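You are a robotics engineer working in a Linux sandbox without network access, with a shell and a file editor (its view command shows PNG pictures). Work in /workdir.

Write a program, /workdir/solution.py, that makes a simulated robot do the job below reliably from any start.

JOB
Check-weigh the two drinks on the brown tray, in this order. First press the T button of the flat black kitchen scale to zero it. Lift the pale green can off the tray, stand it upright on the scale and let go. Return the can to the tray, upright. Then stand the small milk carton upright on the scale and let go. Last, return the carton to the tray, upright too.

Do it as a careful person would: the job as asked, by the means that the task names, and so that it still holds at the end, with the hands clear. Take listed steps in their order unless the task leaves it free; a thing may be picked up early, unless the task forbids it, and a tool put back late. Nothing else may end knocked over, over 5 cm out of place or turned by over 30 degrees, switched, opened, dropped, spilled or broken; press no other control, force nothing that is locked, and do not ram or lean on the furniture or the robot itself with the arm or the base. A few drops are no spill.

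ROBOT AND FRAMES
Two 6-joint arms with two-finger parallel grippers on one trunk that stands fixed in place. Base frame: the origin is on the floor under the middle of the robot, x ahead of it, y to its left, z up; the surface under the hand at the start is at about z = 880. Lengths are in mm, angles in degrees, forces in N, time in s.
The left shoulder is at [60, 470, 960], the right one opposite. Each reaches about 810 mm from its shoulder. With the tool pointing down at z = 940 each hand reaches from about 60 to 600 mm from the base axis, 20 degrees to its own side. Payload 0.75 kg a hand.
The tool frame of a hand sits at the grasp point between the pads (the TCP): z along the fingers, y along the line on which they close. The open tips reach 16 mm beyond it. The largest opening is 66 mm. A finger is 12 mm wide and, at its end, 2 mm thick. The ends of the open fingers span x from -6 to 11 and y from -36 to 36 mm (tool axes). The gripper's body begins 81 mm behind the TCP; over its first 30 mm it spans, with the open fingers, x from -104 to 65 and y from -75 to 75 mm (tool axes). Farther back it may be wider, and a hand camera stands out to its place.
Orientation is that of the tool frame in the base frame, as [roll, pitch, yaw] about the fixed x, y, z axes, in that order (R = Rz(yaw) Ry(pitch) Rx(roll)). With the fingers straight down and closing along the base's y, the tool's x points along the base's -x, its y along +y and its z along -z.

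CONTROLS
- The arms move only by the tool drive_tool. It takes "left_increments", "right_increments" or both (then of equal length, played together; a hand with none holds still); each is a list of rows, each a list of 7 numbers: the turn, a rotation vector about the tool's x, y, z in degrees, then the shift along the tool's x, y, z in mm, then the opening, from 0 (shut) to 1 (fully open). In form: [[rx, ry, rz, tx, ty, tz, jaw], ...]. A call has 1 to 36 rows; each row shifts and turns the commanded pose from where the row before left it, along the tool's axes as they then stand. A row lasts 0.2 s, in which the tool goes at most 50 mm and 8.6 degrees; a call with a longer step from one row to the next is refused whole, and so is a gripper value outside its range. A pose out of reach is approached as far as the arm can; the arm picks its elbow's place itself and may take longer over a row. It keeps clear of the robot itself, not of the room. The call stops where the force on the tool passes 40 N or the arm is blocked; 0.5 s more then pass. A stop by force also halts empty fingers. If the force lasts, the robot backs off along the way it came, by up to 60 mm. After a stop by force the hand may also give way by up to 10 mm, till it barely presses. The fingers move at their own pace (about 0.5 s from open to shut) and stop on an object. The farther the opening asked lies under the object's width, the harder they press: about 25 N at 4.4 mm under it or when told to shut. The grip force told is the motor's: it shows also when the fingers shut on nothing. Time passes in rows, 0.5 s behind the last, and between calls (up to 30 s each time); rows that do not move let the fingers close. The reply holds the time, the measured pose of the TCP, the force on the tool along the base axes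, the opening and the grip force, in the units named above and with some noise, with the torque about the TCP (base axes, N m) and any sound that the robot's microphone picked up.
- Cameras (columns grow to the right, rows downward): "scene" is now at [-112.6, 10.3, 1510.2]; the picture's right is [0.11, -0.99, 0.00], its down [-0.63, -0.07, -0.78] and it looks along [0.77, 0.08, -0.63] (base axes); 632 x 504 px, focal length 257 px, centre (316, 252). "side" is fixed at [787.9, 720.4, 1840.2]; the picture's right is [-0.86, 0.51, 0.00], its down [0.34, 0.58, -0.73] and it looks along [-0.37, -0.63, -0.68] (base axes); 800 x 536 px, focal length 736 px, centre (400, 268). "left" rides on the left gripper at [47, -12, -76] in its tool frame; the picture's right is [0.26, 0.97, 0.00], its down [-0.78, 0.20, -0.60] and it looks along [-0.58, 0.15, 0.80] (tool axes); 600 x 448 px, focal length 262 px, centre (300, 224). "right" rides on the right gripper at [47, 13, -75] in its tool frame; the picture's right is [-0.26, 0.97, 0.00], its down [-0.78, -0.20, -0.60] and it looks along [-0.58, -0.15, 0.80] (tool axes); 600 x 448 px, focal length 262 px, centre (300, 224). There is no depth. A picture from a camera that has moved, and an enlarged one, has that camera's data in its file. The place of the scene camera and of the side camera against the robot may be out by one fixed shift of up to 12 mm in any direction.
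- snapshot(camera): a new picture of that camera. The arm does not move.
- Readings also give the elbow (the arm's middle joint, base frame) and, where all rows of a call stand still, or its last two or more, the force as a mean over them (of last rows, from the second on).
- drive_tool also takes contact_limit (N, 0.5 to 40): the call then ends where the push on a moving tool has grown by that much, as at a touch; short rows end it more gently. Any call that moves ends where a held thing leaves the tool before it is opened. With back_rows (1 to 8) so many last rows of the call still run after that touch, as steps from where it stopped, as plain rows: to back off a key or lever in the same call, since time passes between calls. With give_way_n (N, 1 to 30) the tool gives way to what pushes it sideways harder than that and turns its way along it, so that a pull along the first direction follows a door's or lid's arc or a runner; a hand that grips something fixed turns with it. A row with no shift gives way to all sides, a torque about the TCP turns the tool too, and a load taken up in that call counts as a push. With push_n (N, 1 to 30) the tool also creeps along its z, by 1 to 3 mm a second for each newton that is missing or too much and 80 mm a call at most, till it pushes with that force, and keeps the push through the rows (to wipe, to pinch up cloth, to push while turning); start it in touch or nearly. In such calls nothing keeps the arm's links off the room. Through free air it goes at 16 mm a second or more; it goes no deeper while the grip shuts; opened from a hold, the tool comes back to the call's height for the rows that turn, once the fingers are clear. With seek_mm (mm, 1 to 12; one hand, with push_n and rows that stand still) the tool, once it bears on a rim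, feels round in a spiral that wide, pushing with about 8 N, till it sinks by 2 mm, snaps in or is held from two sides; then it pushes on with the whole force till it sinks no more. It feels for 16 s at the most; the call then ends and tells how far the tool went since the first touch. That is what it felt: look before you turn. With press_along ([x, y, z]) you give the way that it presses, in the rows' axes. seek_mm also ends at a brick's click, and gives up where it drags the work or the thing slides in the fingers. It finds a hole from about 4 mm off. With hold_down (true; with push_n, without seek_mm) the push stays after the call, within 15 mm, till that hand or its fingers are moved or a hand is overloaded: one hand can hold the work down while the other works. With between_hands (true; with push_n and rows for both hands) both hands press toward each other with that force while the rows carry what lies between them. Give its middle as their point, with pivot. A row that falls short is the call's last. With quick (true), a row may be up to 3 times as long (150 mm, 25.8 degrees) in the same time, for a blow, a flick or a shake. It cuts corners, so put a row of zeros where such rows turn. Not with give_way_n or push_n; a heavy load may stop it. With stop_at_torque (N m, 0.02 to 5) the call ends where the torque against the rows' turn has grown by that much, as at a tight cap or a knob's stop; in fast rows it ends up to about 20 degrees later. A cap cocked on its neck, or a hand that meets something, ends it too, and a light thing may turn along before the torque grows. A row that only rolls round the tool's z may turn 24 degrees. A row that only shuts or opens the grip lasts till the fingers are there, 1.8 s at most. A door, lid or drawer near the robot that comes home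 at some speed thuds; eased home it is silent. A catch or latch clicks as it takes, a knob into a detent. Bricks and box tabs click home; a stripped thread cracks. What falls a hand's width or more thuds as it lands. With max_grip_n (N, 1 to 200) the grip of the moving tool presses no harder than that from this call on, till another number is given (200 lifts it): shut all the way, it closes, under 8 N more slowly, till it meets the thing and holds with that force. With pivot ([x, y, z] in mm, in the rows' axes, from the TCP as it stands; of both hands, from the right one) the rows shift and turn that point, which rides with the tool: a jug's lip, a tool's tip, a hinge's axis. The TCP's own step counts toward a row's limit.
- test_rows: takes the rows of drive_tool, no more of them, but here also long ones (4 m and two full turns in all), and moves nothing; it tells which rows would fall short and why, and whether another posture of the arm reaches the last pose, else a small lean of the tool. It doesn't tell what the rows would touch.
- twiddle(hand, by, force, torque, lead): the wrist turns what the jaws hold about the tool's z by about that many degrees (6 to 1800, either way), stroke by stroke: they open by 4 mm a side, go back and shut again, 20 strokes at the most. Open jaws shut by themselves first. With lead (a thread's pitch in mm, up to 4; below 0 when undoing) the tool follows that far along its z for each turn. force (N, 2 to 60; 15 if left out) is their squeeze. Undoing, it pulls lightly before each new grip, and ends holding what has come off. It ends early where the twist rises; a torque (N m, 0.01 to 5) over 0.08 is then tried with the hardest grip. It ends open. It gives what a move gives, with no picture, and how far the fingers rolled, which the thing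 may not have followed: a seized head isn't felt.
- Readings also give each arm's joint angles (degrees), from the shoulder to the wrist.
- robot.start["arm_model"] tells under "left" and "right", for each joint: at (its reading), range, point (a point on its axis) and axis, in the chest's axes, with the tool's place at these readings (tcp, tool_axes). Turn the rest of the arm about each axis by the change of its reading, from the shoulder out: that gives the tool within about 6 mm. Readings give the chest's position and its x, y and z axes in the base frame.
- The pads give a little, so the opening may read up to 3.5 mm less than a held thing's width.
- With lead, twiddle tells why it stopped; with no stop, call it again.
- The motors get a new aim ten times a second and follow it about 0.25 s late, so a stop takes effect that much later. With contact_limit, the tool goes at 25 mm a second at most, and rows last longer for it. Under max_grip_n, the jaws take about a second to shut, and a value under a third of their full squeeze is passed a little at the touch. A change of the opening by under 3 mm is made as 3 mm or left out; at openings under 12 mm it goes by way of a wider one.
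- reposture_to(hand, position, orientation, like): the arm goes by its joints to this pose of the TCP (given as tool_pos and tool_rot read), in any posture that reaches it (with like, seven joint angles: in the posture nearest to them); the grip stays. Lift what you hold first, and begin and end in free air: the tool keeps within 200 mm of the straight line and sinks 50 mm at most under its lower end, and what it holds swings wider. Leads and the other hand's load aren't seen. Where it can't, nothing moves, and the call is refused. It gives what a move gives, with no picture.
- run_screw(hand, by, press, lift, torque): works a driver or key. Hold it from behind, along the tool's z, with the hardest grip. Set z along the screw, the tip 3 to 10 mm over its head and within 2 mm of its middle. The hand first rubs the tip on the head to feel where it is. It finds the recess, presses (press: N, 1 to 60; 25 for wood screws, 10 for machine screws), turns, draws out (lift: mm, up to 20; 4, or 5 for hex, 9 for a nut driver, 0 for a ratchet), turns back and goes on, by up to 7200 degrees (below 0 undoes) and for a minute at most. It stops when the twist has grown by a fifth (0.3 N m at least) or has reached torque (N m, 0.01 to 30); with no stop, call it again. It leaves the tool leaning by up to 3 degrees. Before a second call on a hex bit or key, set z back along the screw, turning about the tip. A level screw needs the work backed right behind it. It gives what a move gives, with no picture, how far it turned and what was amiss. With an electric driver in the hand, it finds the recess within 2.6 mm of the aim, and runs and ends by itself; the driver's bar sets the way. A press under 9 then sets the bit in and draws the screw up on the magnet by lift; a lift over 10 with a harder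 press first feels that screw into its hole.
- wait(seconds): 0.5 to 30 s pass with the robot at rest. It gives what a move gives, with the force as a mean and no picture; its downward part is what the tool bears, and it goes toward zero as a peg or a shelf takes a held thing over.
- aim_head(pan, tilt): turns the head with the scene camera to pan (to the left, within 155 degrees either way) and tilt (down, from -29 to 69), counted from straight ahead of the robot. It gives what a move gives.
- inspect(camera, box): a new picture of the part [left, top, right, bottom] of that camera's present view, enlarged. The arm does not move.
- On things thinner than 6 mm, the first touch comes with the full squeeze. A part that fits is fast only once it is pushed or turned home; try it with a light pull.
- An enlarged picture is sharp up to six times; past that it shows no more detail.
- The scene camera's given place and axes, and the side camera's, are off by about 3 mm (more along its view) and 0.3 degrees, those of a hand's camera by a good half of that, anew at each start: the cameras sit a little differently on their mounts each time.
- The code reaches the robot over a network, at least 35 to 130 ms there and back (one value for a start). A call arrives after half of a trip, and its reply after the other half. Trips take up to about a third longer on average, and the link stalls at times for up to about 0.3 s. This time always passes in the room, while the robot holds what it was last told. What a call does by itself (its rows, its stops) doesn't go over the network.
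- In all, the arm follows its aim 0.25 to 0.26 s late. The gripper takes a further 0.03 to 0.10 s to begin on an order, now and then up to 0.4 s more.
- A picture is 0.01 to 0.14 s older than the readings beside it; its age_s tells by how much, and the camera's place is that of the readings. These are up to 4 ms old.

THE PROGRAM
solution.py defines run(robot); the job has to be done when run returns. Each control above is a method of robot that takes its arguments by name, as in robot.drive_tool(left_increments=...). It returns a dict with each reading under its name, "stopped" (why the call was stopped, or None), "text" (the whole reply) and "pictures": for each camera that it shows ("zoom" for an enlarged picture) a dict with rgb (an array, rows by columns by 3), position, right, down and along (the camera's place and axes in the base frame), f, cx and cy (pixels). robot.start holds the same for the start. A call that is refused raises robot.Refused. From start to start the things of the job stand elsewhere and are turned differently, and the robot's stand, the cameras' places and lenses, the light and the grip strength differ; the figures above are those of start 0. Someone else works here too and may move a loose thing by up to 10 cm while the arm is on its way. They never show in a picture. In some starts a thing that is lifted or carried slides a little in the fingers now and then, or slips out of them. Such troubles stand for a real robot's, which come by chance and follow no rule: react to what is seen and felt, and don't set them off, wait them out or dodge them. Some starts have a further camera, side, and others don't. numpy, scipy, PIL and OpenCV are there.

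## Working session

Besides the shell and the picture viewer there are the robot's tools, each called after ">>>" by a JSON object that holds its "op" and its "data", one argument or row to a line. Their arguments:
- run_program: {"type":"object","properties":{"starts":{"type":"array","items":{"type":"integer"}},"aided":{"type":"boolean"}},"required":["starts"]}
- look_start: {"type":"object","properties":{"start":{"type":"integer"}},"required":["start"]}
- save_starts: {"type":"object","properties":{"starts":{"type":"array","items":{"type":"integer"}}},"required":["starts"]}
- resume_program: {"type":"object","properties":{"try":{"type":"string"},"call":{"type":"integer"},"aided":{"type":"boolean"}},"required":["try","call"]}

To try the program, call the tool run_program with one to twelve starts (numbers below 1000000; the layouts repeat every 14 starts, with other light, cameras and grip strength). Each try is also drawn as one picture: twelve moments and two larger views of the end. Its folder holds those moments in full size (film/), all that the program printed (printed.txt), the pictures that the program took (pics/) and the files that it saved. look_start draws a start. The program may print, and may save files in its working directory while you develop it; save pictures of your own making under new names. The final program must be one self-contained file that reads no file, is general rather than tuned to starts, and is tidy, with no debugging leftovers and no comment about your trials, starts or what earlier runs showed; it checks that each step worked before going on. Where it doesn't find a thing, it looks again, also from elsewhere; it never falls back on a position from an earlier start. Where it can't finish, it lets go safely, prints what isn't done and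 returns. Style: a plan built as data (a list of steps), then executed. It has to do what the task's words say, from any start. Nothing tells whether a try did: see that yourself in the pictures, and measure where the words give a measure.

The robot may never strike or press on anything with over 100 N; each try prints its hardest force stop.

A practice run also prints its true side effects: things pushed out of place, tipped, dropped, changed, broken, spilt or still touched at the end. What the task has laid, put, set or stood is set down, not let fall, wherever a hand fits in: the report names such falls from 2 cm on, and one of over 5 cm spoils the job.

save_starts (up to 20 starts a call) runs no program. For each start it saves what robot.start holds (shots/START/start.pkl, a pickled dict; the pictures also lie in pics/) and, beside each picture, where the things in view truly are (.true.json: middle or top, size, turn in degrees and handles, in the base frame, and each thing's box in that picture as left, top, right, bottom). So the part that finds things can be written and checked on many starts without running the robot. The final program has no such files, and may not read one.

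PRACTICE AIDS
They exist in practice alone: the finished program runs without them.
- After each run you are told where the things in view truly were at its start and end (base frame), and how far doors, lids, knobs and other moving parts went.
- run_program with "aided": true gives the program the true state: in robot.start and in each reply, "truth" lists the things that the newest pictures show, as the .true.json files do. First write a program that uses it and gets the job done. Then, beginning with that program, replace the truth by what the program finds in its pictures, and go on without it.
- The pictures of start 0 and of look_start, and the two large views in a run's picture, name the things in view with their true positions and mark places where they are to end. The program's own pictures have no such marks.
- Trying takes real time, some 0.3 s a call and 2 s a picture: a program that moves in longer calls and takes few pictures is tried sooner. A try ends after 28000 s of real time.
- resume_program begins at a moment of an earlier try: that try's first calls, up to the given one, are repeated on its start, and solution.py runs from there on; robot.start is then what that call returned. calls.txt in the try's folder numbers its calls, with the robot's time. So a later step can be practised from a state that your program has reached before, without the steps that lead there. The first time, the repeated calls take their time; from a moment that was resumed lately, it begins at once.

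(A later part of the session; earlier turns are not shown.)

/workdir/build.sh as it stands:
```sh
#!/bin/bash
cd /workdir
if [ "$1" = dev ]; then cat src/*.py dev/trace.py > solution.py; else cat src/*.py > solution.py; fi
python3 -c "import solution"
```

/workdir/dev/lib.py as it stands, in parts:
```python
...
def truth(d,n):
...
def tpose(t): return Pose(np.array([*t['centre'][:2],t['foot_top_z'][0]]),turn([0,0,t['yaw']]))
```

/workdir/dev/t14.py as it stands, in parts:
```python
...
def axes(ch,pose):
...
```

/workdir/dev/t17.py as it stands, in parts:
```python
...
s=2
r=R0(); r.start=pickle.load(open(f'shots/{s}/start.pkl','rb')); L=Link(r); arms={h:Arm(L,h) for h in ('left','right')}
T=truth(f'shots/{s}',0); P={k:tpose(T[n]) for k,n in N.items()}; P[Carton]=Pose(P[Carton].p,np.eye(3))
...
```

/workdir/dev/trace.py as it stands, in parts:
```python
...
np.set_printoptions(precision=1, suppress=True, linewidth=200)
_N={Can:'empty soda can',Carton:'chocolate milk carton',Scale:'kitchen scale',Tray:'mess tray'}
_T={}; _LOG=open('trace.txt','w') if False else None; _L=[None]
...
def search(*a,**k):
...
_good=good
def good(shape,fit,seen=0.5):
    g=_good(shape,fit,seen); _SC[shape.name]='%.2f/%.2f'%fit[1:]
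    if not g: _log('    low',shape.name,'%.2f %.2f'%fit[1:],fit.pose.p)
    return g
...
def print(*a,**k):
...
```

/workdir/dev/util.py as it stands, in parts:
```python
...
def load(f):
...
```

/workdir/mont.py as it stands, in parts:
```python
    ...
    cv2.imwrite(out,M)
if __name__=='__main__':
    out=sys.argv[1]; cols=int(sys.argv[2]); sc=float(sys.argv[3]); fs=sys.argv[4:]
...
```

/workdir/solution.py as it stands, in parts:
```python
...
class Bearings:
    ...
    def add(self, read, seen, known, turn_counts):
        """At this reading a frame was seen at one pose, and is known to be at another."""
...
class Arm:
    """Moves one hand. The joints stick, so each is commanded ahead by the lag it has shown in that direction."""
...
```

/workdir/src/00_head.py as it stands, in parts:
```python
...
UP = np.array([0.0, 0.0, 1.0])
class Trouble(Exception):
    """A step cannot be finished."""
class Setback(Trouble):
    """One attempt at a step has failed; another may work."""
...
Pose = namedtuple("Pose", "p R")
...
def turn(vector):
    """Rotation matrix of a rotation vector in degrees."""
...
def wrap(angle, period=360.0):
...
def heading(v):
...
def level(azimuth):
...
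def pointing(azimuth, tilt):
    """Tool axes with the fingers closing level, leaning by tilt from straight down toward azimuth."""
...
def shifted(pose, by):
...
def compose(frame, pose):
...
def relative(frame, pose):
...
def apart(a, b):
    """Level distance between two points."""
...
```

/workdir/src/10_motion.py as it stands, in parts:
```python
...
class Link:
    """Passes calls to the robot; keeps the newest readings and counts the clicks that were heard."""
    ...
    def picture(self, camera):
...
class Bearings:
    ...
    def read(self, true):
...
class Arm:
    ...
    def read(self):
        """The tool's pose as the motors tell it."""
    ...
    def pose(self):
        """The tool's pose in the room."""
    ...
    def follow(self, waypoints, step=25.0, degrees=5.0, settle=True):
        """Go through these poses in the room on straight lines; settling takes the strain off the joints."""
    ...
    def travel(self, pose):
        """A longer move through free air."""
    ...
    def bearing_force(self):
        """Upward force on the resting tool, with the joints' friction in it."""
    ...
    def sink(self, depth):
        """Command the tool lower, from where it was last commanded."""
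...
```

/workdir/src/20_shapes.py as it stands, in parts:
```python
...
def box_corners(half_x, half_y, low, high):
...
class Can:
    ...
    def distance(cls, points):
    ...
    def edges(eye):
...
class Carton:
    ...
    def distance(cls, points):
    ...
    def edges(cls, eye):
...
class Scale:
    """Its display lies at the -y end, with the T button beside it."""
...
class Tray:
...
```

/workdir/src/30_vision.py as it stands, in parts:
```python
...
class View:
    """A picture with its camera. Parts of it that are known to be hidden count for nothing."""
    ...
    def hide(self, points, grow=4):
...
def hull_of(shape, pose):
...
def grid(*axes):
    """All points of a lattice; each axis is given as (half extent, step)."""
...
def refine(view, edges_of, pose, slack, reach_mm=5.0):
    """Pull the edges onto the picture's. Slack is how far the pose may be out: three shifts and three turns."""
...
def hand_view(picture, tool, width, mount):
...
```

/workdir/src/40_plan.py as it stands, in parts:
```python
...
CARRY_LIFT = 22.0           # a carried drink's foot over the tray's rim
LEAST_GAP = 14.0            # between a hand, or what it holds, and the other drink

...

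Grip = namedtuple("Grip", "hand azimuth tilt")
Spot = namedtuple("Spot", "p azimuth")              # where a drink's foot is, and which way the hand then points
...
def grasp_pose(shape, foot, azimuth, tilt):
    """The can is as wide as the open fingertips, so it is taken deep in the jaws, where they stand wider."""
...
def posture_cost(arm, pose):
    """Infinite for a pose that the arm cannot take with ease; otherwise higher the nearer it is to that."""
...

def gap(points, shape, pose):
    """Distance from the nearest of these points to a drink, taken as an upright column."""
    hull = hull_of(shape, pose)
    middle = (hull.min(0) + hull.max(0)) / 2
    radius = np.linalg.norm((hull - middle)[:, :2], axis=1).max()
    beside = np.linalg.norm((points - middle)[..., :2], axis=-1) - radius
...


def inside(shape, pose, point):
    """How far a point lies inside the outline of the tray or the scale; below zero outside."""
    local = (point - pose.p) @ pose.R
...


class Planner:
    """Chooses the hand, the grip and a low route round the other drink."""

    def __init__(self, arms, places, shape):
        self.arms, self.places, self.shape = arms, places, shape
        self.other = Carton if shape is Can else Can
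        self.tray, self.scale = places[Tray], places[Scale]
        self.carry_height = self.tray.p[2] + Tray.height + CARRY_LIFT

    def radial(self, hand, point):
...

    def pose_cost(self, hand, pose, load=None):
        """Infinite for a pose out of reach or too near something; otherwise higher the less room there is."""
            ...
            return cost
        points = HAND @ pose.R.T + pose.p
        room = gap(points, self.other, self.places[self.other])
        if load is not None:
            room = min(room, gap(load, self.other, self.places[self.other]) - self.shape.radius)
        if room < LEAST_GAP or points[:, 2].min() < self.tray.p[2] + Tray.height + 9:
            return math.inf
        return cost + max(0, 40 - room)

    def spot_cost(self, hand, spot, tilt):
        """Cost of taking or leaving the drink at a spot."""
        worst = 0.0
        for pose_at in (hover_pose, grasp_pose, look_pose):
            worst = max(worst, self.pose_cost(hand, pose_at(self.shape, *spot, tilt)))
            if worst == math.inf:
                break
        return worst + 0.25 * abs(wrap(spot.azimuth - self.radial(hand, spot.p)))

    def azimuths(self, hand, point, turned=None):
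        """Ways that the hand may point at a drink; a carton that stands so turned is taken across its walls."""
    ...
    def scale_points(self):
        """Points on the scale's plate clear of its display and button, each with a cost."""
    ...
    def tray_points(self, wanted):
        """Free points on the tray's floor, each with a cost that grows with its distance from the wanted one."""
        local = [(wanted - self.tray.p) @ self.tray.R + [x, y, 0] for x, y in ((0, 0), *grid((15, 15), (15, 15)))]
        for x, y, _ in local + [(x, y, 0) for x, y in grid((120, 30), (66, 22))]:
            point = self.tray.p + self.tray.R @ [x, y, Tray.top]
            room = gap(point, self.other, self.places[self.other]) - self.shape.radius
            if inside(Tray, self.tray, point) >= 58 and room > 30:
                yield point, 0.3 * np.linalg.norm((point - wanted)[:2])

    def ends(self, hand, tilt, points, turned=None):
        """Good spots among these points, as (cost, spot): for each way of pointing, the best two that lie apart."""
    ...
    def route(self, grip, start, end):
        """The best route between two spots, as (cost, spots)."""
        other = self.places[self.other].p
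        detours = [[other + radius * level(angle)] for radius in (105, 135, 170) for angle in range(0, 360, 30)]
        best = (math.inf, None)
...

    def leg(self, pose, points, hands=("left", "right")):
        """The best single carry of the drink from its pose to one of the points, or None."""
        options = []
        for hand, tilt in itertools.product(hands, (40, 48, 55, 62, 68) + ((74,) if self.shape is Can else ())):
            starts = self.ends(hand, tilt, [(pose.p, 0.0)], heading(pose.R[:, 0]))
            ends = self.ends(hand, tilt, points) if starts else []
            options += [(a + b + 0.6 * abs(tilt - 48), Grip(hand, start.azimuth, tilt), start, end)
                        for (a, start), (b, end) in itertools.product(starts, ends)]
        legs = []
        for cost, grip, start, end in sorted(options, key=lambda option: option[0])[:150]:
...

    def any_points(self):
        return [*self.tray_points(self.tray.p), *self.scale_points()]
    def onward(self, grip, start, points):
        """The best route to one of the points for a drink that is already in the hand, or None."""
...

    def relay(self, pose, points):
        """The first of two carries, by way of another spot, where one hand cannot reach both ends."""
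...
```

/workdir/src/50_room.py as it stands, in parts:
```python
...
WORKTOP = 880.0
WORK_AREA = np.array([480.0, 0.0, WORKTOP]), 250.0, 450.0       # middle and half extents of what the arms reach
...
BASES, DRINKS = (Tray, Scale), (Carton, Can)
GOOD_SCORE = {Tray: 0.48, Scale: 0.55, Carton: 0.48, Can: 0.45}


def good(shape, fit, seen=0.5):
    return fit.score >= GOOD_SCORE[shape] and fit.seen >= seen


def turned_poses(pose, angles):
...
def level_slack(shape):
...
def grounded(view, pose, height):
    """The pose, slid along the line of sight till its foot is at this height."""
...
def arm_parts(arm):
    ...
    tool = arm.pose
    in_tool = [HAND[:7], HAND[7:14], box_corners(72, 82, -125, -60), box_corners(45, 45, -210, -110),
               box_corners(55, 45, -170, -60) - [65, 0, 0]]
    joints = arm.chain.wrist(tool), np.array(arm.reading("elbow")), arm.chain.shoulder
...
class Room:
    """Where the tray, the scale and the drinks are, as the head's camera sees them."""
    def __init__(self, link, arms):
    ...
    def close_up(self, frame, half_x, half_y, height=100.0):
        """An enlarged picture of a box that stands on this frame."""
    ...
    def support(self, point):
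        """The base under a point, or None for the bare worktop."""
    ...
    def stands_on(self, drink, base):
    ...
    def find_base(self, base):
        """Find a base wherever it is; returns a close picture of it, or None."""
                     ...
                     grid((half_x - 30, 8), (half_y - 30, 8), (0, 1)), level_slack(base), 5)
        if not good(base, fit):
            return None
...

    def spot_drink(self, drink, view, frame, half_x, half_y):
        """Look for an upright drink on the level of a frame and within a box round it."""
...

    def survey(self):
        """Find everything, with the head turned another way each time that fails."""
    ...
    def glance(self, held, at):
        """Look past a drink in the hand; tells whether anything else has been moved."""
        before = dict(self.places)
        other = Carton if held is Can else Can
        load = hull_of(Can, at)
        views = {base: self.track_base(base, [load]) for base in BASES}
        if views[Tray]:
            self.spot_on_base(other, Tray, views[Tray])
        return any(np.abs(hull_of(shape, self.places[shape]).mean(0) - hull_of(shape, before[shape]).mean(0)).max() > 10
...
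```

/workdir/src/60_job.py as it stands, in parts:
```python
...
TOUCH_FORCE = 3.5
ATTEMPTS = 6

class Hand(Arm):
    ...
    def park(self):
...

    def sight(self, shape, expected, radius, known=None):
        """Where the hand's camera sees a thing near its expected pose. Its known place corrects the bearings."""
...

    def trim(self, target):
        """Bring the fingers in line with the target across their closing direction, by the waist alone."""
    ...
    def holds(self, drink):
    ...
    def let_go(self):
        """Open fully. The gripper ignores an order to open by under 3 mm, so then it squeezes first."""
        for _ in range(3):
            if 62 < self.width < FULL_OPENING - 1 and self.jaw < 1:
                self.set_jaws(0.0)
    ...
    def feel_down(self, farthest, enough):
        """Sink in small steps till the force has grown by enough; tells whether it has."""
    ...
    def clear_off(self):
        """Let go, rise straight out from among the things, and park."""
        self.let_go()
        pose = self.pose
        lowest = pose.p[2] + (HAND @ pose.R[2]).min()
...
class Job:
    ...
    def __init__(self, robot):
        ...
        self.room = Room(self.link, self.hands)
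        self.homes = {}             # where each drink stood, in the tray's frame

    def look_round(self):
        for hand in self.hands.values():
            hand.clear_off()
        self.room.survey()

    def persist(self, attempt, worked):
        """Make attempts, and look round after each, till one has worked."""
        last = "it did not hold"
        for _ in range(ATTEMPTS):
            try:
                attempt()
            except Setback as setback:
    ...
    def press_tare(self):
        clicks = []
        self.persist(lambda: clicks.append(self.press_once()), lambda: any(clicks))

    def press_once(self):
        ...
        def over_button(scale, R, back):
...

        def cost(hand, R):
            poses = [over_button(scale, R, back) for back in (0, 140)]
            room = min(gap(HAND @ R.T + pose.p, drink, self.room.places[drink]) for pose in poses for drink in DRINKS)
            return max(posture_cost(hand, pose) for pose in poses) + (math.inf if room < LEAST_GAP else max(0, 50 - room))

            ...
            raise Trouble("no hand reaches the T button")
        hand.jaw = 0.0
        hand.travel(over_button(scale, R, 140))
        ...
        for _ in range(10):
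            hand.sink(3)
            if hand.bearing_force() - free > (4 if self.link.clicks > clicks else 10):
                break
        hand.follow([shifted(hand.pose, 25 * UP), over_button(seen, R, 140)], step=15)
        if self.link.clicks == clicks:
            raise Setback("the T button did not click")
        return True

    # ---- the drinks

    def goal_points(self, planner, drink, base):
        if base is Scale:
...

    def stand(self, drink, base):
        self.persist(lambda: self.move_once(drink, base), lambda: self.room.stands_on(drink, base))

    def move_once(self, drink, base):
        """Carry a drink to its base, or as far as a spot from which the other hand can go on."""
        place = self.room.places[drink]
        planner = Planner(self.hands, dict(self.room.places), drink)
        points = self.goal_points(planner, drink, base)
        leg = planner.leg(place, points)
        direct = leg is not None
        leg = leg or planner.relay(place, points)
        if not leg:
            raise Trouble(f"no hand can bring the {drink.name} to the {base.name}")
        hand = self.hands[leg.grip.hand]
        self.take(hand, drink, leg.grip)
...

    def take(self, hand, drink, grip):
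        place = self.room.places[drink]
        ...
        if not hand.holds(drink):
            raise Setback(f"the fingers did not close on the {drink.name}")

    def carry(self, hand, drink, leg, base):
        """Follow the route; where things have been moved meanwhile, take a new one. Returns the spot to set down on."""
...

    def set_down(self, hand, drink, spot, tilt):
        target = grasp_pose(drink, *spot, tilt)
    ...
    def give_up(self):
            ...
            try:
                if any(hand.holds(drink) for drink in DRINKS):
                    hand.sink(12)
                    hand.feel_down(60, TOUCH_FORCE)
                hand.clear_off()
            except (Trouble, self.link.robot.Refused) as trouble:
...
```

```bash
cd /workdir; python3 - <<'E'
def sub(f,a,b,n=1):
    s=open(f).read(); assert s.count(a)>=1,(f,a); open(f,'w').write(s.replace(a,b) if n==0 else s.replace(a,b,n))
f='src/40_plan.py'
s=open(f).read()
a=s.index('LEAST_GAP = 14.0'); b=s.index('Grip = namedtuple')
s=s[:a]+'''EASY_GAP, TIGHT_GAP = 14.0, 5.0     # between a hand, or what it holds, and the other drink

# The outside of the open hand and the wrist, in the tool frame: two edges of each finger, and points all over.
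FINGERS = [np.array([[[9, 36, 17], [15, 46, -12], [21, 58, -42], [26, 68, -62]],
                     [[-4, 36, 17], [-14, 40, -12], [-25, 46, -42], [-25, 60, -62]]]) * [1.0, side, 1.0]
           for side in (1, -1)]
HAND = np.concatenate([
    *(np.linspace(a, b, 4) for finger in FINGERS for edge in finger for a, b in zip(edge, edge[1:])),
    list(itertools.product((-40, 0, 20, 38), range(-75, 76, 15), (-81, -96, -111))),
    list(itertools.product((45, 62), (-22, 0, 22), (-66, -92))),
    list(itertools.product((-35, 35), (-35, 0, 35), range(-230, -120, 20)))])

'''+s[b:]
a=s.index('def gap(points'); b=s.index('def inside(')
s=s[:a]+'''def gap(points, drink, pose):
    """Distance from the nearest of these points to a drink."""
    return drink.distance((points - pose.p) @ pose.R).min()


def other_than(drink):
    return Carton if drink is Can else Can


'''+s[b:]
open(f,'w').write(s)
sub(f,'''    def __init__(self, arms, places, shape):
        self.arms, self.places, self.shape = arms, places, shape
        self.other = Carton if shape is Can else Can
        self.tray, self.scale = places[Tray], places[Scale]
''','''    def __init__(self, arms, places, shape, least_gap=EASY_GAP, failed=()):
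        self.arms, self.shape, self.least_gap, self.failed = arms, shape, least_gap, failed
        self.tray, self.scale, self.own, self.other = (places[key] for key in (Tray, Scale, shape, other_than(shape)))
''')
sub(f,'''    def pose_cost(self, hand, pose, load=None):''','''    def room(self, points):
        return gap(points, other_than(self.shape), self.other)

    def load_room(self, foot):
        """Room round the carried drink. One that stands close to the other only has to draw away from it."""
        spared = 25 + self.shape.radius - self.room(self.own.p) - 0.5 * apart(foot, self.own.p)
        return self.room(foot) - self.shape.radius + max(0.0, spared)

    def pose_cost(self, hand, pose, foot=None):''')
sub(f,'''        room = gap(points, self.other, self.places[self.other])
        if load is not None:
            room = min(room, gap(load, self.other, self.places[self.other]) - self.shape.radius)
        if room < LEAST_GAP or points[:, 2].min() < self.tray.p[2] + Tray.height + 9:
            return math.inf
        return cost + max(0, 40 - room)
''','''        room = self.room(points)
        if foot is not None:
            room = min(room, self.load_room(foot) + self.least_gap - EASY_GAP)
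        if room < self.least_gap or points[:, 2].min() < self.tray.p[2] + Tray.height + 9:
            return math.inf
        return cost + max(0, 45 - room) + 2 * max(0, 20 - room)
''')
sub(f,'''            room = gap(point, self.other, self.places[self.other]) - self.shape.radius
            if inside(Tray, self.tray, point) >= 58 and room > 30:
''','''            if inside(Tray, self.tray, point) >= 58 and apart(point, self.other.p) > 104:
''')
sub(f,'''        other = self.places[self.other].p
        detours = [[other + radius''','''        detours = [[self.other.p + radius''')
sub(f,'''            worst = 0.0
            for spot in spots:
                if cost + worst >= best[0]:
                    break
                worst = max(worst, self.pose_cost(grip.hand, grasp_pose(self.shape, *spot, grip.tilt), spot.p))
            if cost + worst < best[0]:
''','''            worst = 0.0
            for spot in spots:
                if cost + worst >= best[0]:
                    break
                here = self.pose_cost(grip.hand, grasp_pose(self.shape, *spot, grip.tilt), spot.p)
                cost, worst = cost + 0.5 * here / len(spots), max(worst, 0.7 * here)
            if cost + worst < best[0]:
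''')
sub(f,'''    def leg(self, pose, points, hands=("left", "right")):
''','''    def grip_cost(self, grip):
        """A middling tilt is best, and a grip like one that has failed is shunned."""
        like = [old for old in self.failed if old.hand == grip.hand and abs(wrap(old.azimuth - grip.azimuth)) < 10]
        return 0.6 * abs(grip.tilt - 48) + sum(25 if old.tilt == grip.tilt else 10 for old in like)

    def leg(self, pose, points):
''')
sub(f,'''itertools.product(hands, (40, 48''','''itertools.product(self.arms, (40, 48''')
sub(f,'''            options += [(a + b + 0.6 * abs(tilt - 48), Grip(hand, start.azimuth, tilt), start, end)
                        for (a, start), (b, end) in itertools.product(starts, ends)]
''','''            for (a, start), (b, end) in itertools.product(starts, ends):
                grip = Grip(hand, start.azimuth, tilt)
                options.append((a + b + self.grip_cost(grip), grip, start, end))
''')
s=open(f).read().rstrip('\n')+'''

    def aside(self):
        """A carry that only takes the drink out of the other's way, or None."""
        if apart(self.own.p, self.other.p) > 170:
            return None
        return self.leg(self.own, [(point, 0.3 * max(0, 220 - apart(point, self.other.p)))
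                                   for point, _ in self.tray_points(self.tray.p)
                                   if apart(point, self.other.p) > apart(self.own.p, self.other.p) + 40])


'''
open(f,'w').write(s)
sub('src/50_room.py','HAND[:7], HAND[7:14], box_corners(72, 82, -125, -60), box_corners(45, 45, -210, -110),\n               box_corners(55, 45, -170, -60) - [65, 0, 0]]','*(finger.reshape(-1, 3) for finger in FINGERS), box_corners(72, 82, -125, -60),\n               box_corners(45, 45, -210, -110), box_corners(55, 45, -170, -60) - [65, 0, 0]]')
sub('src/60_job.py','LEAST_GAP','EASY_GAP')
E
cat > dev/t19.py <<'E'
from lib import *
from multiprocessing import Pool
N={Can:'empty soda can',Carton:'chocolate milk carton',Scale:'kitchen scale',Tray:'mess tray'}
class R0: pass
def setup(s):
    r=R0(); r.start=pickle.load(open(f'shots/{s}/start.pkl','rb')); L=Link(r); arms={h:Arm(L,h) for h in ('left','right')}
    T=truth(f'shots/{s}',0); P={k:tpose(T[n]) for k,n in N.items()}; P[Carton]=Pose(P[Carton].p,np.eye(3)); P[Tray]=Pose(P[Tray].p,turn([0,0,90*0 if abs(P[Tray].R[0,0])>.7 and 0 else 0])@P[Tray].R)
    return arms,P
def choose(arms,P,d,base,home):
    for g in (EASY_GAP,TIGHT_GAP):
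        pl=Planner(arms,P,d,g); pts=list(pl.scale_points()) if base is Scale else list(pl.tray_points(home))
        leg=pl.leg(P[d],pts)
        if leg: return d,leg,'D' if g>10 else 'd'
        leg=pl.relay(P[d],pts)
        if leg: return d,leg,'R' if g>10 else 'r'
    for g in (EASY_GAP,TIGHT_GAP):
        leg=Planner(arms,P,other_than(d),g).aside()
        if leg: return other_than(d),leg,'A' if g>10 else 'a'
    return None,None,'X'
def corners(sh,p): return hull_of(sh,p)
def one(args):
    s,what,seed=args; rng=np.random.default_rng(seed); arms,P=setup(s); home={d:P[d].p for d in (Can,Carton)}
    mv=[None]
    def move(sh):
        for _ in range(500):
            d=rng.uniform(50,100)*level(rng.uniform(0,360)); q=shifted(P[sh],d)
            if sh is Scale:
                rim=Scale.edges(np.array([0,0,1000.])).points@q.R.T+q.p
                if inside(Tray,P[Tray],rim).max()>-5: continue
            else:
                o=other_than(sh); Q=dict(P); Q[sh]=q
                if inside(Tray,P[Tray],q.p)<45 or gap(Q[Can].p+20*UP,Carton,Q[Carton])<38: continue
            P[sh]=q; mv[0]=q.p[:2].round(); return
    out=''; t0=time.time()
    if what=='scale': move(Scale)
    for d,base in ((Can,Scale),(Can,Tray),(Carton,Scale),(Carton,Tray)):
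        if base is Scale and what==d.name: move(d); out+='(%.0f)'%apart(P[Can].p,P[Carton].p)
        for k in range(4):
            w,leg,how=choose(arms,P,d,base,home[d]); out+=how
            if not leg: return s,what,mv[0],out,time.time()-t0
            e=leg.route[-1]; out+=f'{leg.grip.hand[0]}{leg.grip.tilt}' if what=='none' else ''
            P[w]=Pose(e.p,turn([0,0,e.azimuth-leg.grip.azimuth])@P[w].R)
            if how in 'Dd': break
        else: out+='X'
        out+=' '
    return s,what,mv[0],out,time.time()-t0
if __name__=='__main__':
    what=sys.argv[1]; n=int(sys.argv[2])
    with Pool(os.cpu_count()) as p: res=p.map(one,[(s,what,1000*s+k) for s in range(14) for k in range(n)],1)
    import collections
    for r in res:
        if what=='none' or any(c in r[3] for c in 'XAa'): print(*r[:4],'%.0fs'%r[4])
    print(len(res),collections.Counter(c for r in res for c in r[3] if c in 'DdRrAaX'),'max t',max(r[4] for r in res))
E
nproc; python3 -c "
import sys; sys.path.insert(0,'dev')
from t19 import *
for s in range(14):
    a,P=setup(s); print(s,*[(k.name,P[k].p[:2].round(),round(heading(P[k].R[:,0]))) for k in P])
"; time python3 dev/t19.py none 1
```

```text
2
0 ('can', array([480.,  70.]), -90) ('carton', array([480., 200.]), 0) ('scale', array([ 375., -185.]), -42) ('tray', array([480., 120.]), 0)
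1 ('can', array([480., 120.]), -90) ('carton', array([480., 250.]), 0) ('scale', array([ 374., -170.]), 5) ('tray', array([480., 170.]), 0)
2 ('can', array([480., 120.]), -90) ('carton', array([480., 250.]), 0) ('scale', array([ 477., -195.]), 8) ('tray', array([480., 170.]), 0)
3 ('can', array([480.,  20.]), -90) ('carton', array([480., 150.]), 0) ('scale', array([ 384., -189.]), 97) ('tray', array([480.,  70.]), 0)
4 ('can', array([480., 120.]), -90) ('carton', array([480., 250.]), 0) ('scale', array([ 392., -160.]), 175) ('tray', array([480., 170.]), 0)
5 ('can', array([480.,  70.]), -90) ('carton', array([480., 200.]), 0) ('scale', array([ 413., -142.]), -179) ('tray', array([480., 120.]), 0)
6 ('can', array([530., 120.]), -90) ('carton', array([530., 250.]), 0) ('scale', array([ 483., -172.]), -104) ('tray', array([530., 170.]), 0)
7 ('can', array([480.,  20.]), -90) ('carton', array([480., 150.]), 0) ('scale', array([ 478., -197.]), 166) ('tray', array([480.,  70.]), 0)
8 ('can', array([480., 120.]), -90) ('carton', array([480., 250.]), 0) ('scale', array([ 440., -114.]), -117) ('tray', array([480., 170.]), 0)
9 ('can', array([480.,  20.]), -90) ('carton', array([480., 150.]), 0) ('scale', array([ 387., -265.]), -20) ('tray', array([480.,  70.]), 0)
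10 ('can', array([480., 120.]), -90) ('carton', array([480., 250.]), 0) ('scale', array([ 352., -124.]), 98) ('tray', array([480., 170.]), 0)
11 ('can', array([480., 120.]), -90) ('carton', array([480., 250.]), 0) ('scale', array([ 459., -144.]), -73) ('tray', array([480., 170.]), 0)
12 ('can', array([530., 120.]), -90) ('carton', array([530., 250.]), 0) ('scale', array([ 472., -184.]), 24) ('tray', array([530., 170.]), 0)
13 ('can', array([480.,  20.]), -90) ('carton', array([480., 150.]), 0) ('scale', array([ 442., -252.]), -128) ('tray', array([480.,  70.]), 0)
0 none None Dr55 Dr48 Dl55 Dl55  1s
1 none None Dr62 Dr55 Dl48 Dl48  1s
2 none None Dr62 Dr55 Dl62 Dl62  1s
3 none None Dr48 Dr48 Dl55 Dl55  1s
4 none None Dr62 Dr55 Dl48 Dl48  1s
5 none None Dr55 Dr48 Dl55 Dl55  1s
6 none None Dl68 Dr55 Dl62 Dl62  1s
7 none None Dr40 Dr40 Dl68 Dr40  1s
8 none None Dl55 Dl55 Dl48 Dl48  1s
9 none None Dr48 Dr48 Dl68 Dr40  1s
10 none None Dl48 Dl48 Dl48 Dl48  1s
11 none None Dr62 Dr55 Dl55 Dl55  1s
12 none None Dl68 Dr55 Dl62 Dl62  1s
13 none None Dr48 Dr48 Rl48Dr48 Dr48  1s
14 Counter({'D': 56, 'r': 26, 'R': 1}) max t 1.4990832805633545
real	0m7.851s
user	0m15.225s
sys	0m0.048s
```

```bash
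cd /workdir; for w in can carton scale; do python3 dev/t19.py $w 12; done
```

```text
6 can [492. 184.] (76)AD D d D  6s
168 Counter({'D': 655, 'R': 33, 'd': 17, 'r': 4, 'A': 1}) max t 6.260889530181885
168 Counter({'D': 666, 'R': 46, 'r': 12, 'd': 6}) max t 18.824522733688354
2 scale [ 433. -261.] D D X 2s
2 scale [ 569. -218.] D D X 1s
2 scale [ 525. -239.] D D X 1s
2 scale [ 440. -282.] D D X 1s
6 scale [ 563. -181.] RD D X 2s
6 scale [ 495. -263.] RD D X 2s
6 scale [ 568. -181.] RD D X 2s
6 scale [ 519. -237.] RD D X 2s
11 scale [ 515. -209.] D D X 1s
11 scale [ 551. -178.] D D X 1s
12 scale [ 491. -263.] RD D X 2s
12 scale [ 523. -232.] RD D X 2s
12 scale [ 480. -239.] RD D X 2s
168 Counter({'D': 646, 'R': 31, 'X': 13}) max t 2.1685585975646973
```

```bash
cd /workdir; sed -i 's/grid((120, 30), (66, 22))/grid((116, 29), (66, 22))/' src/40_plan.py; for w in scale ; do python3 dev/t19.py $w 30; done
```

```text
6 scale [ 495. -263.] RD D X 3s
6 scale [ 519. -237.] RD D X 3s
6 scale [ 445. -250.] RD D X 3s
6 scale [ 493. -246.] RD D X 3s
6 scale [ 580. -197.] RD D X 3s
6 scale [ 474. -266.] RD D X 3s
6 scale [ 565. -207.] RD D X 4s
6 scale [ 537. -220.] RD D X 4s
6 scale [ 507. -229.] RD D X 3s
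6 scale [ 546. -180.] RD D X 3s
6 scale [ 545. -232.] RD D X 3s
6 scale [ 526. -245.] RD D X 3s
12 scale [ 491. -263.] RD D X 3s
12 scale [ 523. -232.] RD D X 3s
12 scale [ 480. -239.] RD D X 3s
12 scale [ 543. -243.] RD D X 3s
12 scale [ 500. -266.] RD D X 3s
12 scale [ 466. -247.] RD D X 3s
12 scale [ 531. -205.] RD D X 3s
12 scale [ 528. -209.] RD D X 3s
12 scale [ 548. -218.] RD D X 3s
12 scale [ 490. -254.] RD D X 3s
12 scale [ 521. -221.] RD D X 3s
420 Counter({'D': 1632, 'R': 104, 'X': 23, 'r': 2, 'd': 2}) max t 4.337909936904907
```

```bash
cd /workdir; cat > dev/t20.py <<'E'
from t19 import *
arms,P=setup(12); P[Scale]=Pose(np.array([523.,-232,880]),P[Scale].R)
pl=Planner(arms,P,Carton); pts=list(pl.scale_points())
for p,_ in pl.tray_points(P[Tray].p):
    if p[0]>475 and p[1]>150: continue
    f=pl.leg(P[Carton],[(p,0)])
    s=[ (t,[round(a) for a in range(20,110,10) if pl.spot_cost('right',Spot(p,a),t)<1e9]) for t in (55,62,68)]
    print(p[:2],f and (f.grip,round(f.route[-1].azimuth)),round(pl.radial('right',p)),s)
E
python3 dev/t20.py
```

```text
[414. 104.] (Grip(hand='left', azimuth=np.float64(7.105427357601002e-15), tilt=48), -22) 58 [(55, [20, 30, 40, 50, 70, 80, 90, 100]), (62, [20, 30, 40, 70, 80, 90, 100]), (68, [20, 30, 40, 70, 80, 90, 100])]
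[414. 126.] (Grip(hand='left', azimuth=np.float64(7.105427357601002e-15), tilt=48), -20) 59 [(55, [20, 30, 40, 50, 60, 70, 80, 90]), (62, [20, 30, 40, 80, 90, 100]), (68, [20, 30, 40, 70, 80, 90, 100])]
[414. 148.] (Grip(hand='left', azimuth=np.float64(7.105427357601002e-15), tilt=48), -18) 60 [(55, [30, 40, 50, 60, 70, 80, 90]), (62, [30, 40, 50, 70, 80, 90]), (68, [30, 40, 80, 90])]
[414. 170.] (Grip(hand='left', azimuth=np.float64(7.105427357601002e-15), tilt=48), -16) 61 [(55, [50, 60, 70, 80]), (62, [40, 50, 70, 80, 90]), (68, [30, 40, 50, 80, 90])]
[414. 192.] (Grip(hand='left', azimuth=np.float64(7.105427357601002e-15), tilt=48), -14) 62 [(55, []), (62, [50, 60, 70, 80]), (68, [40, 50, 80])]
[414. 214.] (Grip(hand='left', azimuth=np.float64(7.105427357601002e-15), tilt=48), -12) 63 [(55, []), (62, []), (68, [50])]
[414. 236.] (Grip(hand='left', azimuth=np.float64(7.105427357601002e-15), tilt=48), -9) 63 [(55, []), (62, []), (68, [])]
[443. 192.] (Grip(hand='left', azimuth=np.float64(7.105427357601002e-15), tilt=48), -12) 60 [(55, []), (62, [60]), (68, [50, 70])]
[443. 214.] (Grip(hand='left', azimuth=np.float64(7.105427357601002e-15), tilt=48), -10) 61 [(55, []), (62, []), (68, [])]
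[443. 236.] (Grip(hand='left', azimuth=np.float64(7.105427357601002e-15), tilt=48), -7) 62 [(55, []), (62, []), (68, [])]
[472. 214.] (Grip(hand='left', azimuth=np.float64(7.105427357601002e-15), tilt=48), -8) 59 [(55, []), (62, []), (68, [])]
[472. 236.] (Grip(hand='left', azimuth=np.float64(7.105427357601002e-15), tilt=48), -6) 60 [(55, []), (62, []), (68, [])]
[646. 104.] None 44 [(55, []), (62, []), (68, [])]
[646. 126.] (Grip(hand='left', azimuth=np.float64(-90.00000000000003), tilt=55), -68) 45 [(55, []), (62, []), (68, [])]
[646. 148.] (Grip(hand='left', azimuth=np.float64(7.105427357601002e-15), tilt=48), -67) 47 [(55, []), (62, []), (68, [])]
```

```bash
cd /workdir; cat > dev/t20.py <<'E'
from t19 import *
arms,P=setup(12); P[Scale]=Pose(np.array([523.,-232,880]),P[Scale].R)
for it in range(2):
    if it:
        for b in (Scale,Tray):
          for k in range(2):
            w,leg,how=choose(arms,P,Can,b,np.array([530,120,884.])); e=leg.route[-1]; P[w]=Pose(e.p,np.eye(3)); print(how,leg.grip,e)
            if how=='D': break
    pl=Planner(arms,P,Carton); pts=list(pl.scale_points())
    print(pl.leg(Pose(np.array([414,104,884.]),turn([0,0,-22])),pts) is not None, pl.relay(P[Carton],pts) is not None)
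E
python3 dev/t20.py
```

```text
True True
R Grip(hand='left', azimuth=1.3152594560093078, tilt=40) Spot(p=array([414., 104., 884.]), azimuth=-45.96959763015467)
D Grip(hand='right', azimuth=58.33780742424298, tilt=48) Spot(p=array([ 519.75, -224.69,  898.  ]), azimuth=4.084676090158485)
D Grip(hand='right', azimuth=4.084676090158485, tilt=55) Spot(p=array([472., 104., 884.]), azimuth=54.331310644806564)
False False
```

```bash
cd /workdir; python3 - <<'E'
f='src/40_plan.py'
s=open(f).read()
a=s.index('    def relay(self')
s=s[:a]+'''    def relay(self, points):
        """The first of two carries, by way of another spot, where one hand cannot reach both ends."""
        best = (math.inf, None)
        for stop in spread(self.any_points(), 40, self.own.p, key=lambda point: apart(point, self.scale.p)):
            first = self.leg(self.own, [(stop, 0.0)])
            if first and first.cost < best[0]:
                second = self.leg(landing(self.own, first), points)
                if second and first.cost + second.cost < best[0]:
                    best = (first.cost + second.cost, first)
        return best[1]

    def toward(self, base, home):
        """The next carry on the way to the scale, or to a point on the tray; None if there is no way."""
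        points = list(self.scale_points() if base is Scale else self.tray_points(home))
        return self.leg(self.own, points) or self.relay(points)

    def asides(self):
        """Carries that only take the drink elsewhere on the tray, the farthest from the other drink first."""
        stops = spread(self.tray_points(self.tray.p), 55, self.own.p, key=lambda point: -apart(point, self.other.p))
        return filter(None, (self.leg(self.own, [(stop, 0.0)]) for stop in stops))


def next_carry(arms, places, drink, base, home, failed):
    """Which drink to carry next, and its leg. The other drink goes first only where it is in the way."""
    def toward(places):
        legs = (Planner(arms, places, drink, least_gap, failed).toward(base, home) for least_gap in LEAST_GAPS)
        return next(filter(None, legs), None)

    leg, other = toward(places), other_than(drink)
    if leg:
        return drink, leg
    for least_gap in LEAST_GAPS:
        for leg in Planner(arms, places, other, least_gap, failed).asides():
            if toward({**places, other: landing(places[other], leg)}):
                return other, leg
    raise Trouble(f"no hand can bring the {drink.name} to the {base.name}")


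'''
s=s.replace('''class Planner:''','''def spread(points, distance, avoided, key):
    """A choice of these points that lie apart from each other and from the avoided one, in the key's order."""
    chosen = [avoided]
    for point in sorted((point for point, _ in points), key=key):
        if all(apart(point, other) > distance for other in chosen):
            chosen.append(point)
    return chosen[1:]


def landing(pose, leg):
    """The pose of a drink after a carry."""
    return Pose(leg.route[-1].p, turn((leg.route[-1].azimuth - leg.grip.azimuth) * UP) @ pose.R)


class Planner:''')
s=s.replace('''EASY_GAP, TIGHT_GAP = 14.0, 5.0     # between a hand, or what it holds, and the other drink''','''LEAST_GAPS = (14.0, 5.0)    # between a hand and a drink that it passes: as a rule, and at a pinch
LOAD_GAP = 14.0             # between a carried drink and the other''')
s=s.replace('least_gap=EASY_GAP, failed=()','least_gap, failed=()').replace('self.least_gap - EASY_GAP','self.least_gap - LOAD_GAP')
open(f,'w').write(s)
f='dev/t19.py'
s=open(f).read()
a=s.index('def choose'); b=s.index('def corners')
s=s[:a]+'''def choose(arms,P,d,base,home):
    try: w,leg=next_carry(arms,P,d,base,home,[])
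    except Trouble: return None,None,'X'
    return w,leg,'A' if w is not d else 'D' if inside(base,P[base],leg.route[-1].p)>30 else 'R'
'''+s[b:]
open(f,'w').write(s)
E
for w in scale ; do python3 dev/t19.py $w 16; done
```

```text
6 scale [ 495. -263.] RD D ARD D  7s
6 scale [ 519. -237.] RD D ARD D  8s
6 scale [ 445. -250.] RD D ARD D  7s
6 scale [ 493. -246.] RD D ARD D  7s
6 scale [ 580. -197.] RD D ARD D  8s
12 scale [ 491. -263.] RD D ARD D  7s
12 scale [ 523. -232.] RD D ARD D  8s
12 scale [ 480. -239.] RD D ARD D  8s
12 scale [ 543. -243.] RD D ARD D  8s
12 scale [ 500. -266.] RD D ARD D  7s
12 scale [ 466. -247.] RD D ARD D  8s
224 Counter({'D': 896, 'R': 73, 'A': 11}) max t 8.137223958969116
```

```bash
cd /workdir; python3 - <<'E'
def sub(f,a,b,n=1):
    s=open(f).read(); assert s.count(a)>=1,(f,a); open(f,'w').write(s.replace(a,b) if n==0 else s.replace(a,b,n))
def cut(f,a,b,new):
    s=open(f).read(); i=s.index(a); j=s.index(b,i) if b else len(s); open(f,'w').write(s[:i]+new+s[j:])
f='src/50_room.py'
sub(f,'''def good(shape, fit, seen=0.5):
    return fit.score >= GOOD_SCORE[shape] and fit.seen >= seen
''','''def good(shape, fit, seen):
    return fit.score >= GOOD_SCORE[shape] and fit.seen >= seen
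''')
sub(f,'if not good(base, fit):','if not good(base, fit, 0.5):')
cut(f,'    def spot_drink(','    def survey(','''    def spot_drink(self, drink, view, frame, half_x, half_y, seen=0.35):
        """Look for an upright drink on the level of a frame and within a box round it."""
        shifts = grid((half_x, 4), (half_y, 4), (0, 1)) @ frame.R.T
        fit = search(view, drink.edges, turned_poses(frame, range(0, drink.symmetry or 1, 12)), shifts,
                     level_slack(drink), 2)
        if fit.score > GOOD_SCORE[drink] - 0.1:
            base = self.support(fit.pose.p)
            pose = grounded(view, fit.pose, WORKTOP + (base.top if base else 0.0))
            fit = refine(view, drink.edges, pose, level_slack(drink), 3)
        if not good(drink, fit, seen):
            return False
        self.places[drink] = fit.pose
        return True

    def spot_on_base(self, drink, base, view, seen=0.35):
        floor = shifted(self.places[base], base.top * UP)
        return self.spot_drink(drink, view, floor, base.half_x, base.half_y, seen)

    def spot_on_worktop(self, drink):
        middle, half_x, half_y = WORK_AREA
        for y, x in itertools.product((0, -1, 1), (-1, 1)):
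            tile, extent = Pose(middle + [x * half_x / 2, y * half_y / 1.5, 0], np.eye(3)), (half_x / 2, half_y / 3)
            if self.spot_drink(drink, self.close_up(tile, extent[0] + 30, extent[1] + 30), tile, *extent, seen=0.5):
                return True
        return False

    def spot_by_hand(self, drink):
        """Look over each part of the bases with the camera of the nearer hand."""
        for base, x in ((Tray, -85), (Tray, 85), (Scale, 0)):
            floor = compose(self.places[base], Pose(np.array([x, 0, base.top]), np.eye(3)))
            hand = min(self.arms.values(), key=lambda hand: apart(floor.p, hand.chain.shoulder))
            view = hand.overlook(floor.p)
            if view and self.spot_drink(drink, view, floor, 90, base.half_y, seen=0.5):
                return True
        return False

    def missing(self):
        """Find everything afresh; returns the first thing that was not found, or None."""
        views, lost = {}, list(DRINKS)
        for base in BASES:
            views[base] = self.find_base(base)
            if not views[base]:
                return base
        for drink in (Carton, Can, Carton):         # the can may hide a part of the carton
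            last = self.support(self.places[drink].p) if drink in self.places else Tray
            bases = sorted(BASES, key=lambda base: base is not last)
            if drink in lost and any(self.spot_on_base(drink, base, views[base]) for base in bases):
                lost.remove(drink)
                for view in views.values():
                    view.hide(hull_of(drink, self.places[drink]))
        return next((drink for drink in lost if not (self.spot_on_worktop(drink) or self.spot_by_hand(drink))), None)

''')
sub(f,'''        other = Carton if held is Can else Can
''','''        other = other_than(held)
''')
sub(f,'self.spot_on_base(other, Tray, views[Tray])','self.spot_on_base(other, Tray, views[Tray], seen=0.5)')
f='src/60_job.py'
cut(f,'    def sight(','    def trim(','''    def view(self):
        """A new picture of the hand's camera, placed in the room."""
        view = hand_view(self.link.picture(self.hand), self.read, self.width, self.mount)
        camera = compose(self.pose, relative(self.read, Pose(view.eye, view.axes.T)))
        view.eye, view.axes = camera.p, camera.R.T
        return view

    def overlook(self, point):
        """Go and take a picture of what stands round a point, and come back; None if that is out of reach."""
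        for tilt in (15, 30, 45):
            R = pointing(heading(point - self.chain.shoulder), tilt)
            pose = Pose(point + 50 * UP - R @ [-55, 0, 240], R)
            if posture_cost(self, pose) < 10:
                self.travel(pose)
                view = self.view()
                self.park()
                return view
        return None

    def sight(self, shape, expected, radius, known=None):
        """Where the hand's camera sees a thing near its expected pose. Its known place corrects the bearings."""
        step, coarse = radius / 9, radius > 15
        fit = search(self.view(), shape.edges, turned_poses(expected, (-5, 0, 5) if shape.symmetry and coarse else (0,)),
                     grid((radius, step), (radius, step), (0.7 * radius, step)),
                     [20, 20, 20, 3, 3, 6 if shape.symmetry else 0], max(1.0, step / 2), tries=6)
        if not good(shape, fit, 0.25 if coarse else 0.12):
            raise Setback(f"the {self.hand} hand does not see the {shape.name} where it was")
        mark = Pose(shape.mark, np.eye(3))
        from_hand = relative(self.pose, compose(fit.pose, mark))
        if known:
            self.bearings.add(self.read, compose(self.read, from_hand), compose(known, mark), shape is not Can)
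        seen = compose(self.pose, from_hand)
        R = turn(heading(seen.R[:, 0]) * UP)
        return Pose(seen.p - R @ shape.mark, R)

''')
sub(f,'ATTEMPTS = 6','ATTEMPTS = 8')
sub(f,'''        """Open fully. The gripper ignores an order to open by under 3 mm, so then it squeezes first."""
''','''        """Open fully. The gripper ignores an order to open by under 3 mm, so then it squeezes first."""
        self.load = 0.0
''')
sub(f,'''        """Let go, rise straight out from among the things, and park."""
        self.let_go()
''','''        """Put down whatever is held, rise straight out from among the things, and park."""
        if self.load and any(self.holds(drink) for drink in DRINKS):
            self.sink(12)
            self.feel_down(60, TOUCH_FORCE)
        self.let_go()
''')
sub(f,'''        self.homes = {}             # where each drink stood, in the tray's frame

    def look_round(self):
        for hand in self.hands.values():
            hand.clear_off()
        self.room.survey()
''','''        self.homes = {}             # where each drink stood, in the tray's frame
        self.failed = []            # the grips that have not worked

    def look_round(self):
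        for tries_left in (2, 1, 0):
            try:
                for hand in self.hands.values():
                    hand.clear_off()
                return self.room.survey()
            except Setback:
                if not tries_left:
                    raise
''')
sub(f,'''        clicks = []
        self.persist(lambda: clicks.append(self.press_once()), lambda: any(clicks))
''','''        clicks = []
        self.persist(lambda: clicks.append(self.press_once()), lambda: any(clicks))
''')
cut(f,'        def cost(hand, R):','        hand.jaw = 0.0','''        def cost(grip):
            hand, R = self.hands[grip.hand], pointing(grip.azimuth, grip.tilt)
            poses = [over_button(scale, R, back) for back in (0, 140)]
            room = min(gap(HAND @ R.T + pose.p, drink, self.room.places[drink]) for pose in poses for drink in DRINKS)
            if room < min(LEAST_GAPS):
                return math.inf
            return (max(posture_cost(hand, pose) for pose in poses) + crowding(room) + shunning(grip, self.failed)
                    + abs(grip.tilt - 28) + 0.05 * apart(button, hand.chain.shoulder)
                    + 0.3 * abs(grip.azimuth - heading(button - hand.chain.shoulder)))

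        button = scale.p + scale.R @ Scale.button
        grip = min((Grip(name, heading(button - hand.chain.shoulder) + off, tilt) for name, hand in self.hands.items()
                    for tilt in (28, 36, 44, 52) for off in (0, -20, 20, -40, 40)), key=cost)
        if cost(grip) == math.inf:
            raise Trouble("no hand reaches the T button")
        hand, R = self.hands[grip.hand], pointing(grip.azimuth, grip.tilt)
        self.failed.append(grip)
''')
sub(f,'''            hand.sink(3)
            if hand.bearing_force() - free > (4 if self.link.clicks > clicks else 10):
                break
''','''            hand.sink(3)
            if self.link.clicks > clicks:
                hand.sink(6)
                break
            if hand.bearing_force() - free > 10:
                break
''')
sub(f,'''            raise Setback("the T button did not click")
''','''            raise Setback("the T button did not click")
        self.failed.clear()
''')
cut(f,'    def goal_points(','    def take(','''    def stand(self, drink, base):
        self.persist(lambda: self.move_once(drink, base), lambda: self.room.stands_on(drink, base))

    def move_once(self, wanted, base):
        """Make the next carry that brings a drink toward its base."""
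        home = compose(self.room.places[Tray], self.homes[wanted]).p
        drink, leg = next_carry(self.hands, self.room.places, wanted, base, home, self.failed)
        hand = self.hands[leg.grip.hand]
        self.failed.append(leg.grip)
        self.take(hand, drink, leg.grip)
        self.failed.clear()
        self.set_down(hand, drink, self.carry(hand, drink, leg), leg.grip.tilt)

''')
sub(f,'''            raise Setback(f"the fingers did not close on the {drink.name}")
''','''            raise Setback(f"the fingers did not close on the {drink.name}")
        hand.load = drink.weight
''')
cut(f,'    def carry(','    def set_down(','''    def carry(self, hand, drink, leg):
        """Follow the route; where things have been moved meanwhile, take a new one. Returns the spot to set down on."""
        grip, route = leg.grip, leg.route
        for _ in range(3):
            base = self.room.support(route[-1].p)
            goal = relative(self.room.places[base], Pose(route[-1].p, np.eye(3)))
            poses = [grasp_pose(drink, *spot, grip.tilt) for spot in route[:-1]]
            hand.follow(poses[:1], step=6)
            hand.follow(poses[1:] or poses, step=16, degrees=4)
            if not hand.holds(drink):
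                raise Setback(f"the {drink.name} has slipped")
            if not self.room.glance(drink, Pose(route[-2].p, np.eye(3))):
                break
            planner = Planner(self.hands, self.room.places, drink, min(LEAST_GAPS))
            points = planner.points_on(base, compose(self.room.places[base], goal).p)
            route = planner.onward(grip, route[-2], points) or planner.onward(grip, route[-2], planner.any_points())
            if not route:
                raise Setback(f"there is no good place left to set the {drink.name} down")
        return route[-1]

''')
sub(f,'''                if any(hand.holds(drink) for drink in DRINKS):
                    hand.sink(12)
                    hand.feel_down(60, TOUCH_FORCE)
''','')
f='src/40_plan.py'
sub(f,'''        return cost + max(0, 45 - room) + 2 * max(0, 20 - room)''','''        return cost + crowding(room)''')
sub(f,'''def other_than(''','''def crowding(room):
    return max(0, 45 - room) + 2 * max(0, 20 - room)


def shunning(grip, failed):
    """The cost of being like grips that have failed."""
    like = [old for old in failed if old.hand == grip.hand and abs(wrap(old.azimuth - grip.azimuth)) < 10]
    return sum(25 if old.tilt == grip.tilt else 10 for old in like)


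def other_than(''')
cut(f,'    def grip_cost(','    def leg(','')
sub(f,'a + b + self.grip_cost(grip)','a + b + 0.6 * abs(tilt - 48) + shunning(grip, self.failed)')
sub(f,'''    def any_points(self):''','''    def points_on(self, base, wanted):
        return list(self.scale_points() if base is Scale else self.tray_points(wanted))

    def any_points(self):''')
sub(f,'''points = list(self.scale_points() if base is Scale else self.tray_points(home))''','''points = self.points_on(base, home)''')
f='dev/trace.py'
sub(f,'def good(shape,fit,seen=0.5)','def good(shape,fit,seen)')
E
./build.sh dev; cat > dev/t21.py <<'E'
from lib import *
d='runs/014_start78/pics/'
room=Room(None,{}); room.places={Tray:Pose(np.array([484.,181,880]),np.eye(3)),Scale:Pose(np.array([441.,-108,880]),turn([0,0,-117]))}
_g=good
def good(s,f,seen): print(s.name,'%.2f %.2f'%f[1:],f.pose.p); return _g(s,f,seen)
v=View(load(d+'074_zoom.png'))
for dr in (Carton,Can,Carton):
    if room.spot_on_base(dr,Tray,v): v.hide(hull_of(dr,room.places[dr]))
print('false positives with both hidden')
for f in sorted(glob.glob('runs/014_start*/pics/012_zoom.png'))+sorted(glob.glob('runs/013_start*/pics/012_zoom.png')):
    v=View(load(f)); c=v.eye+v.axes[2]*0
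    ray=v.axes.T@np.r_[(np.array(v.rgb.shape[1::-1])/2-v.centre)/v.f,1]; mid=v.eye+ray*(920-v.eye[2])/ray[2]; mid[2]=880
    room.places[Tray]=Pose(mid,np.eye(3)); out=[]
    def good(s,f,seen): out.append('%s %.2f/%.2f'%(s.name,*f[1:])); return _g(s,f,seen)
    for dr in (Carton,Can):
        if room.spot_on_base(dr,Tray,v): v.hide(hull_of(dr,room.places[dr]))
    for dr in (Carton,Can): room.spot_on_base(dr,Tray,v)
    print(f[5:16],*out)
E
python3 dev/t21.py
```

```text
false positives with both hidden
014_start71
014_start72
014_start75
014_start78
014_start79
014_start80
014_start81
014_start82
013_start57
013_start58
013_start59
013_start60
013_start62
013_start63
013_start65
013_start69
```

```bash
cd /workdir; sed -i 's/^v=View(load(d+/import lib; lib.good=good\nv=View(load(d+/; s/^    for dr in (Carton,Can):$/    lib.good=good\n    for dr in (Carton,Can):/' dev/t21.py; python3 dev/t21.py
```

```text
carton 0.40 1.00 [486.44 262.49 884.  ]
can 0.62 1.00 [436.78 191.99 884.  ]
carton 0.67 0.56 [485.42 261.98 884.  ]
false positives with both hidden
014_start71 carton 0.64/1.00 can 0.68/1.00 carton 0.31/0.67 can 0.35/0.19
014_start72 carton 0.63/1.00 can 0.64/1.00 carton 0.32/0.66 can 0.23/0.51
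014_start75 carton 0.63/1.00 can 0.62/1.00 carton 0.33/0.68 can 0.29/0.51
014_start78 carton 0.64/1.00 can 0.66/1.00 carton 0.31/0.67 can 0.38/0.21
014_start79 carton 0.63/1.00 can 0.68/1.00 carton 0.38/0.57 can 0.34/0.46
014_start80 carton 0.65/1.00 can 0.65/1.00 carton 0.34/0.67 can 0.29/0.20
014_start81 carton 0.64/1.00 can 0.63/1.00 carton 0.29/0.70 can 0.35/0.21
014_start82 carton 0.66/1.00 can 0.64/1.00 carton 0.26/0.64 can 0.17/0.68
013_start57 carton 0.66/1.00 can 0.66/1.00 carton 0.28/0.70 can 0.28/0.22
013_start58 carton 0.64/1.00 can 0.67/1.00 carton 0.32/0.66 can 0.17/0.76
013_start59 carton 0.64/1.00 can 0.64/1.00 carton 0.39/0.58 can 0.34/0.45
013_start60 carton 0.66/1.00 can 0.62/1.00 carton 0.27/0.71 can 0.34/0.19
013_start62 carton 0.67/1.00 can 0.66/1.00 carton 0.32/0.65 can 0.20/0.69
013_start63 carton 0.63/1.00 can 0.65/1.00 carton 0.38/0.57 can 0.31/0.47
013_start65 carton 0.63/1.00 can 0.67/1.00 carton 0.45/0.68 can 0.34/0.46
013_start69 carton 0.65/1.00 can 0.66/1.00 carton 0.36/0.58 can 0.30/0.46
```

```bash
cd /workdir; python3 - <<'E'
def sub(f,a,b,n=1):
    s=open(f).read(); assert s.count(a)>=1,(f,a); open(f,'w').write(s.replace(a,b) if n==0 else s.replace(a,b,n))
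f='src/50_room.py'
sub(f,'GOOD_SCORE = {Tray: 0.48, Scale: 0.55, Carton: 0.48, Can: 0.45}','GOOD_SCORE = {Tray: 0.48, Scale: 0.55, Carton: 0.51, Can: 0.47}')
E
./build.sh dev
```

```text
(no output)
```

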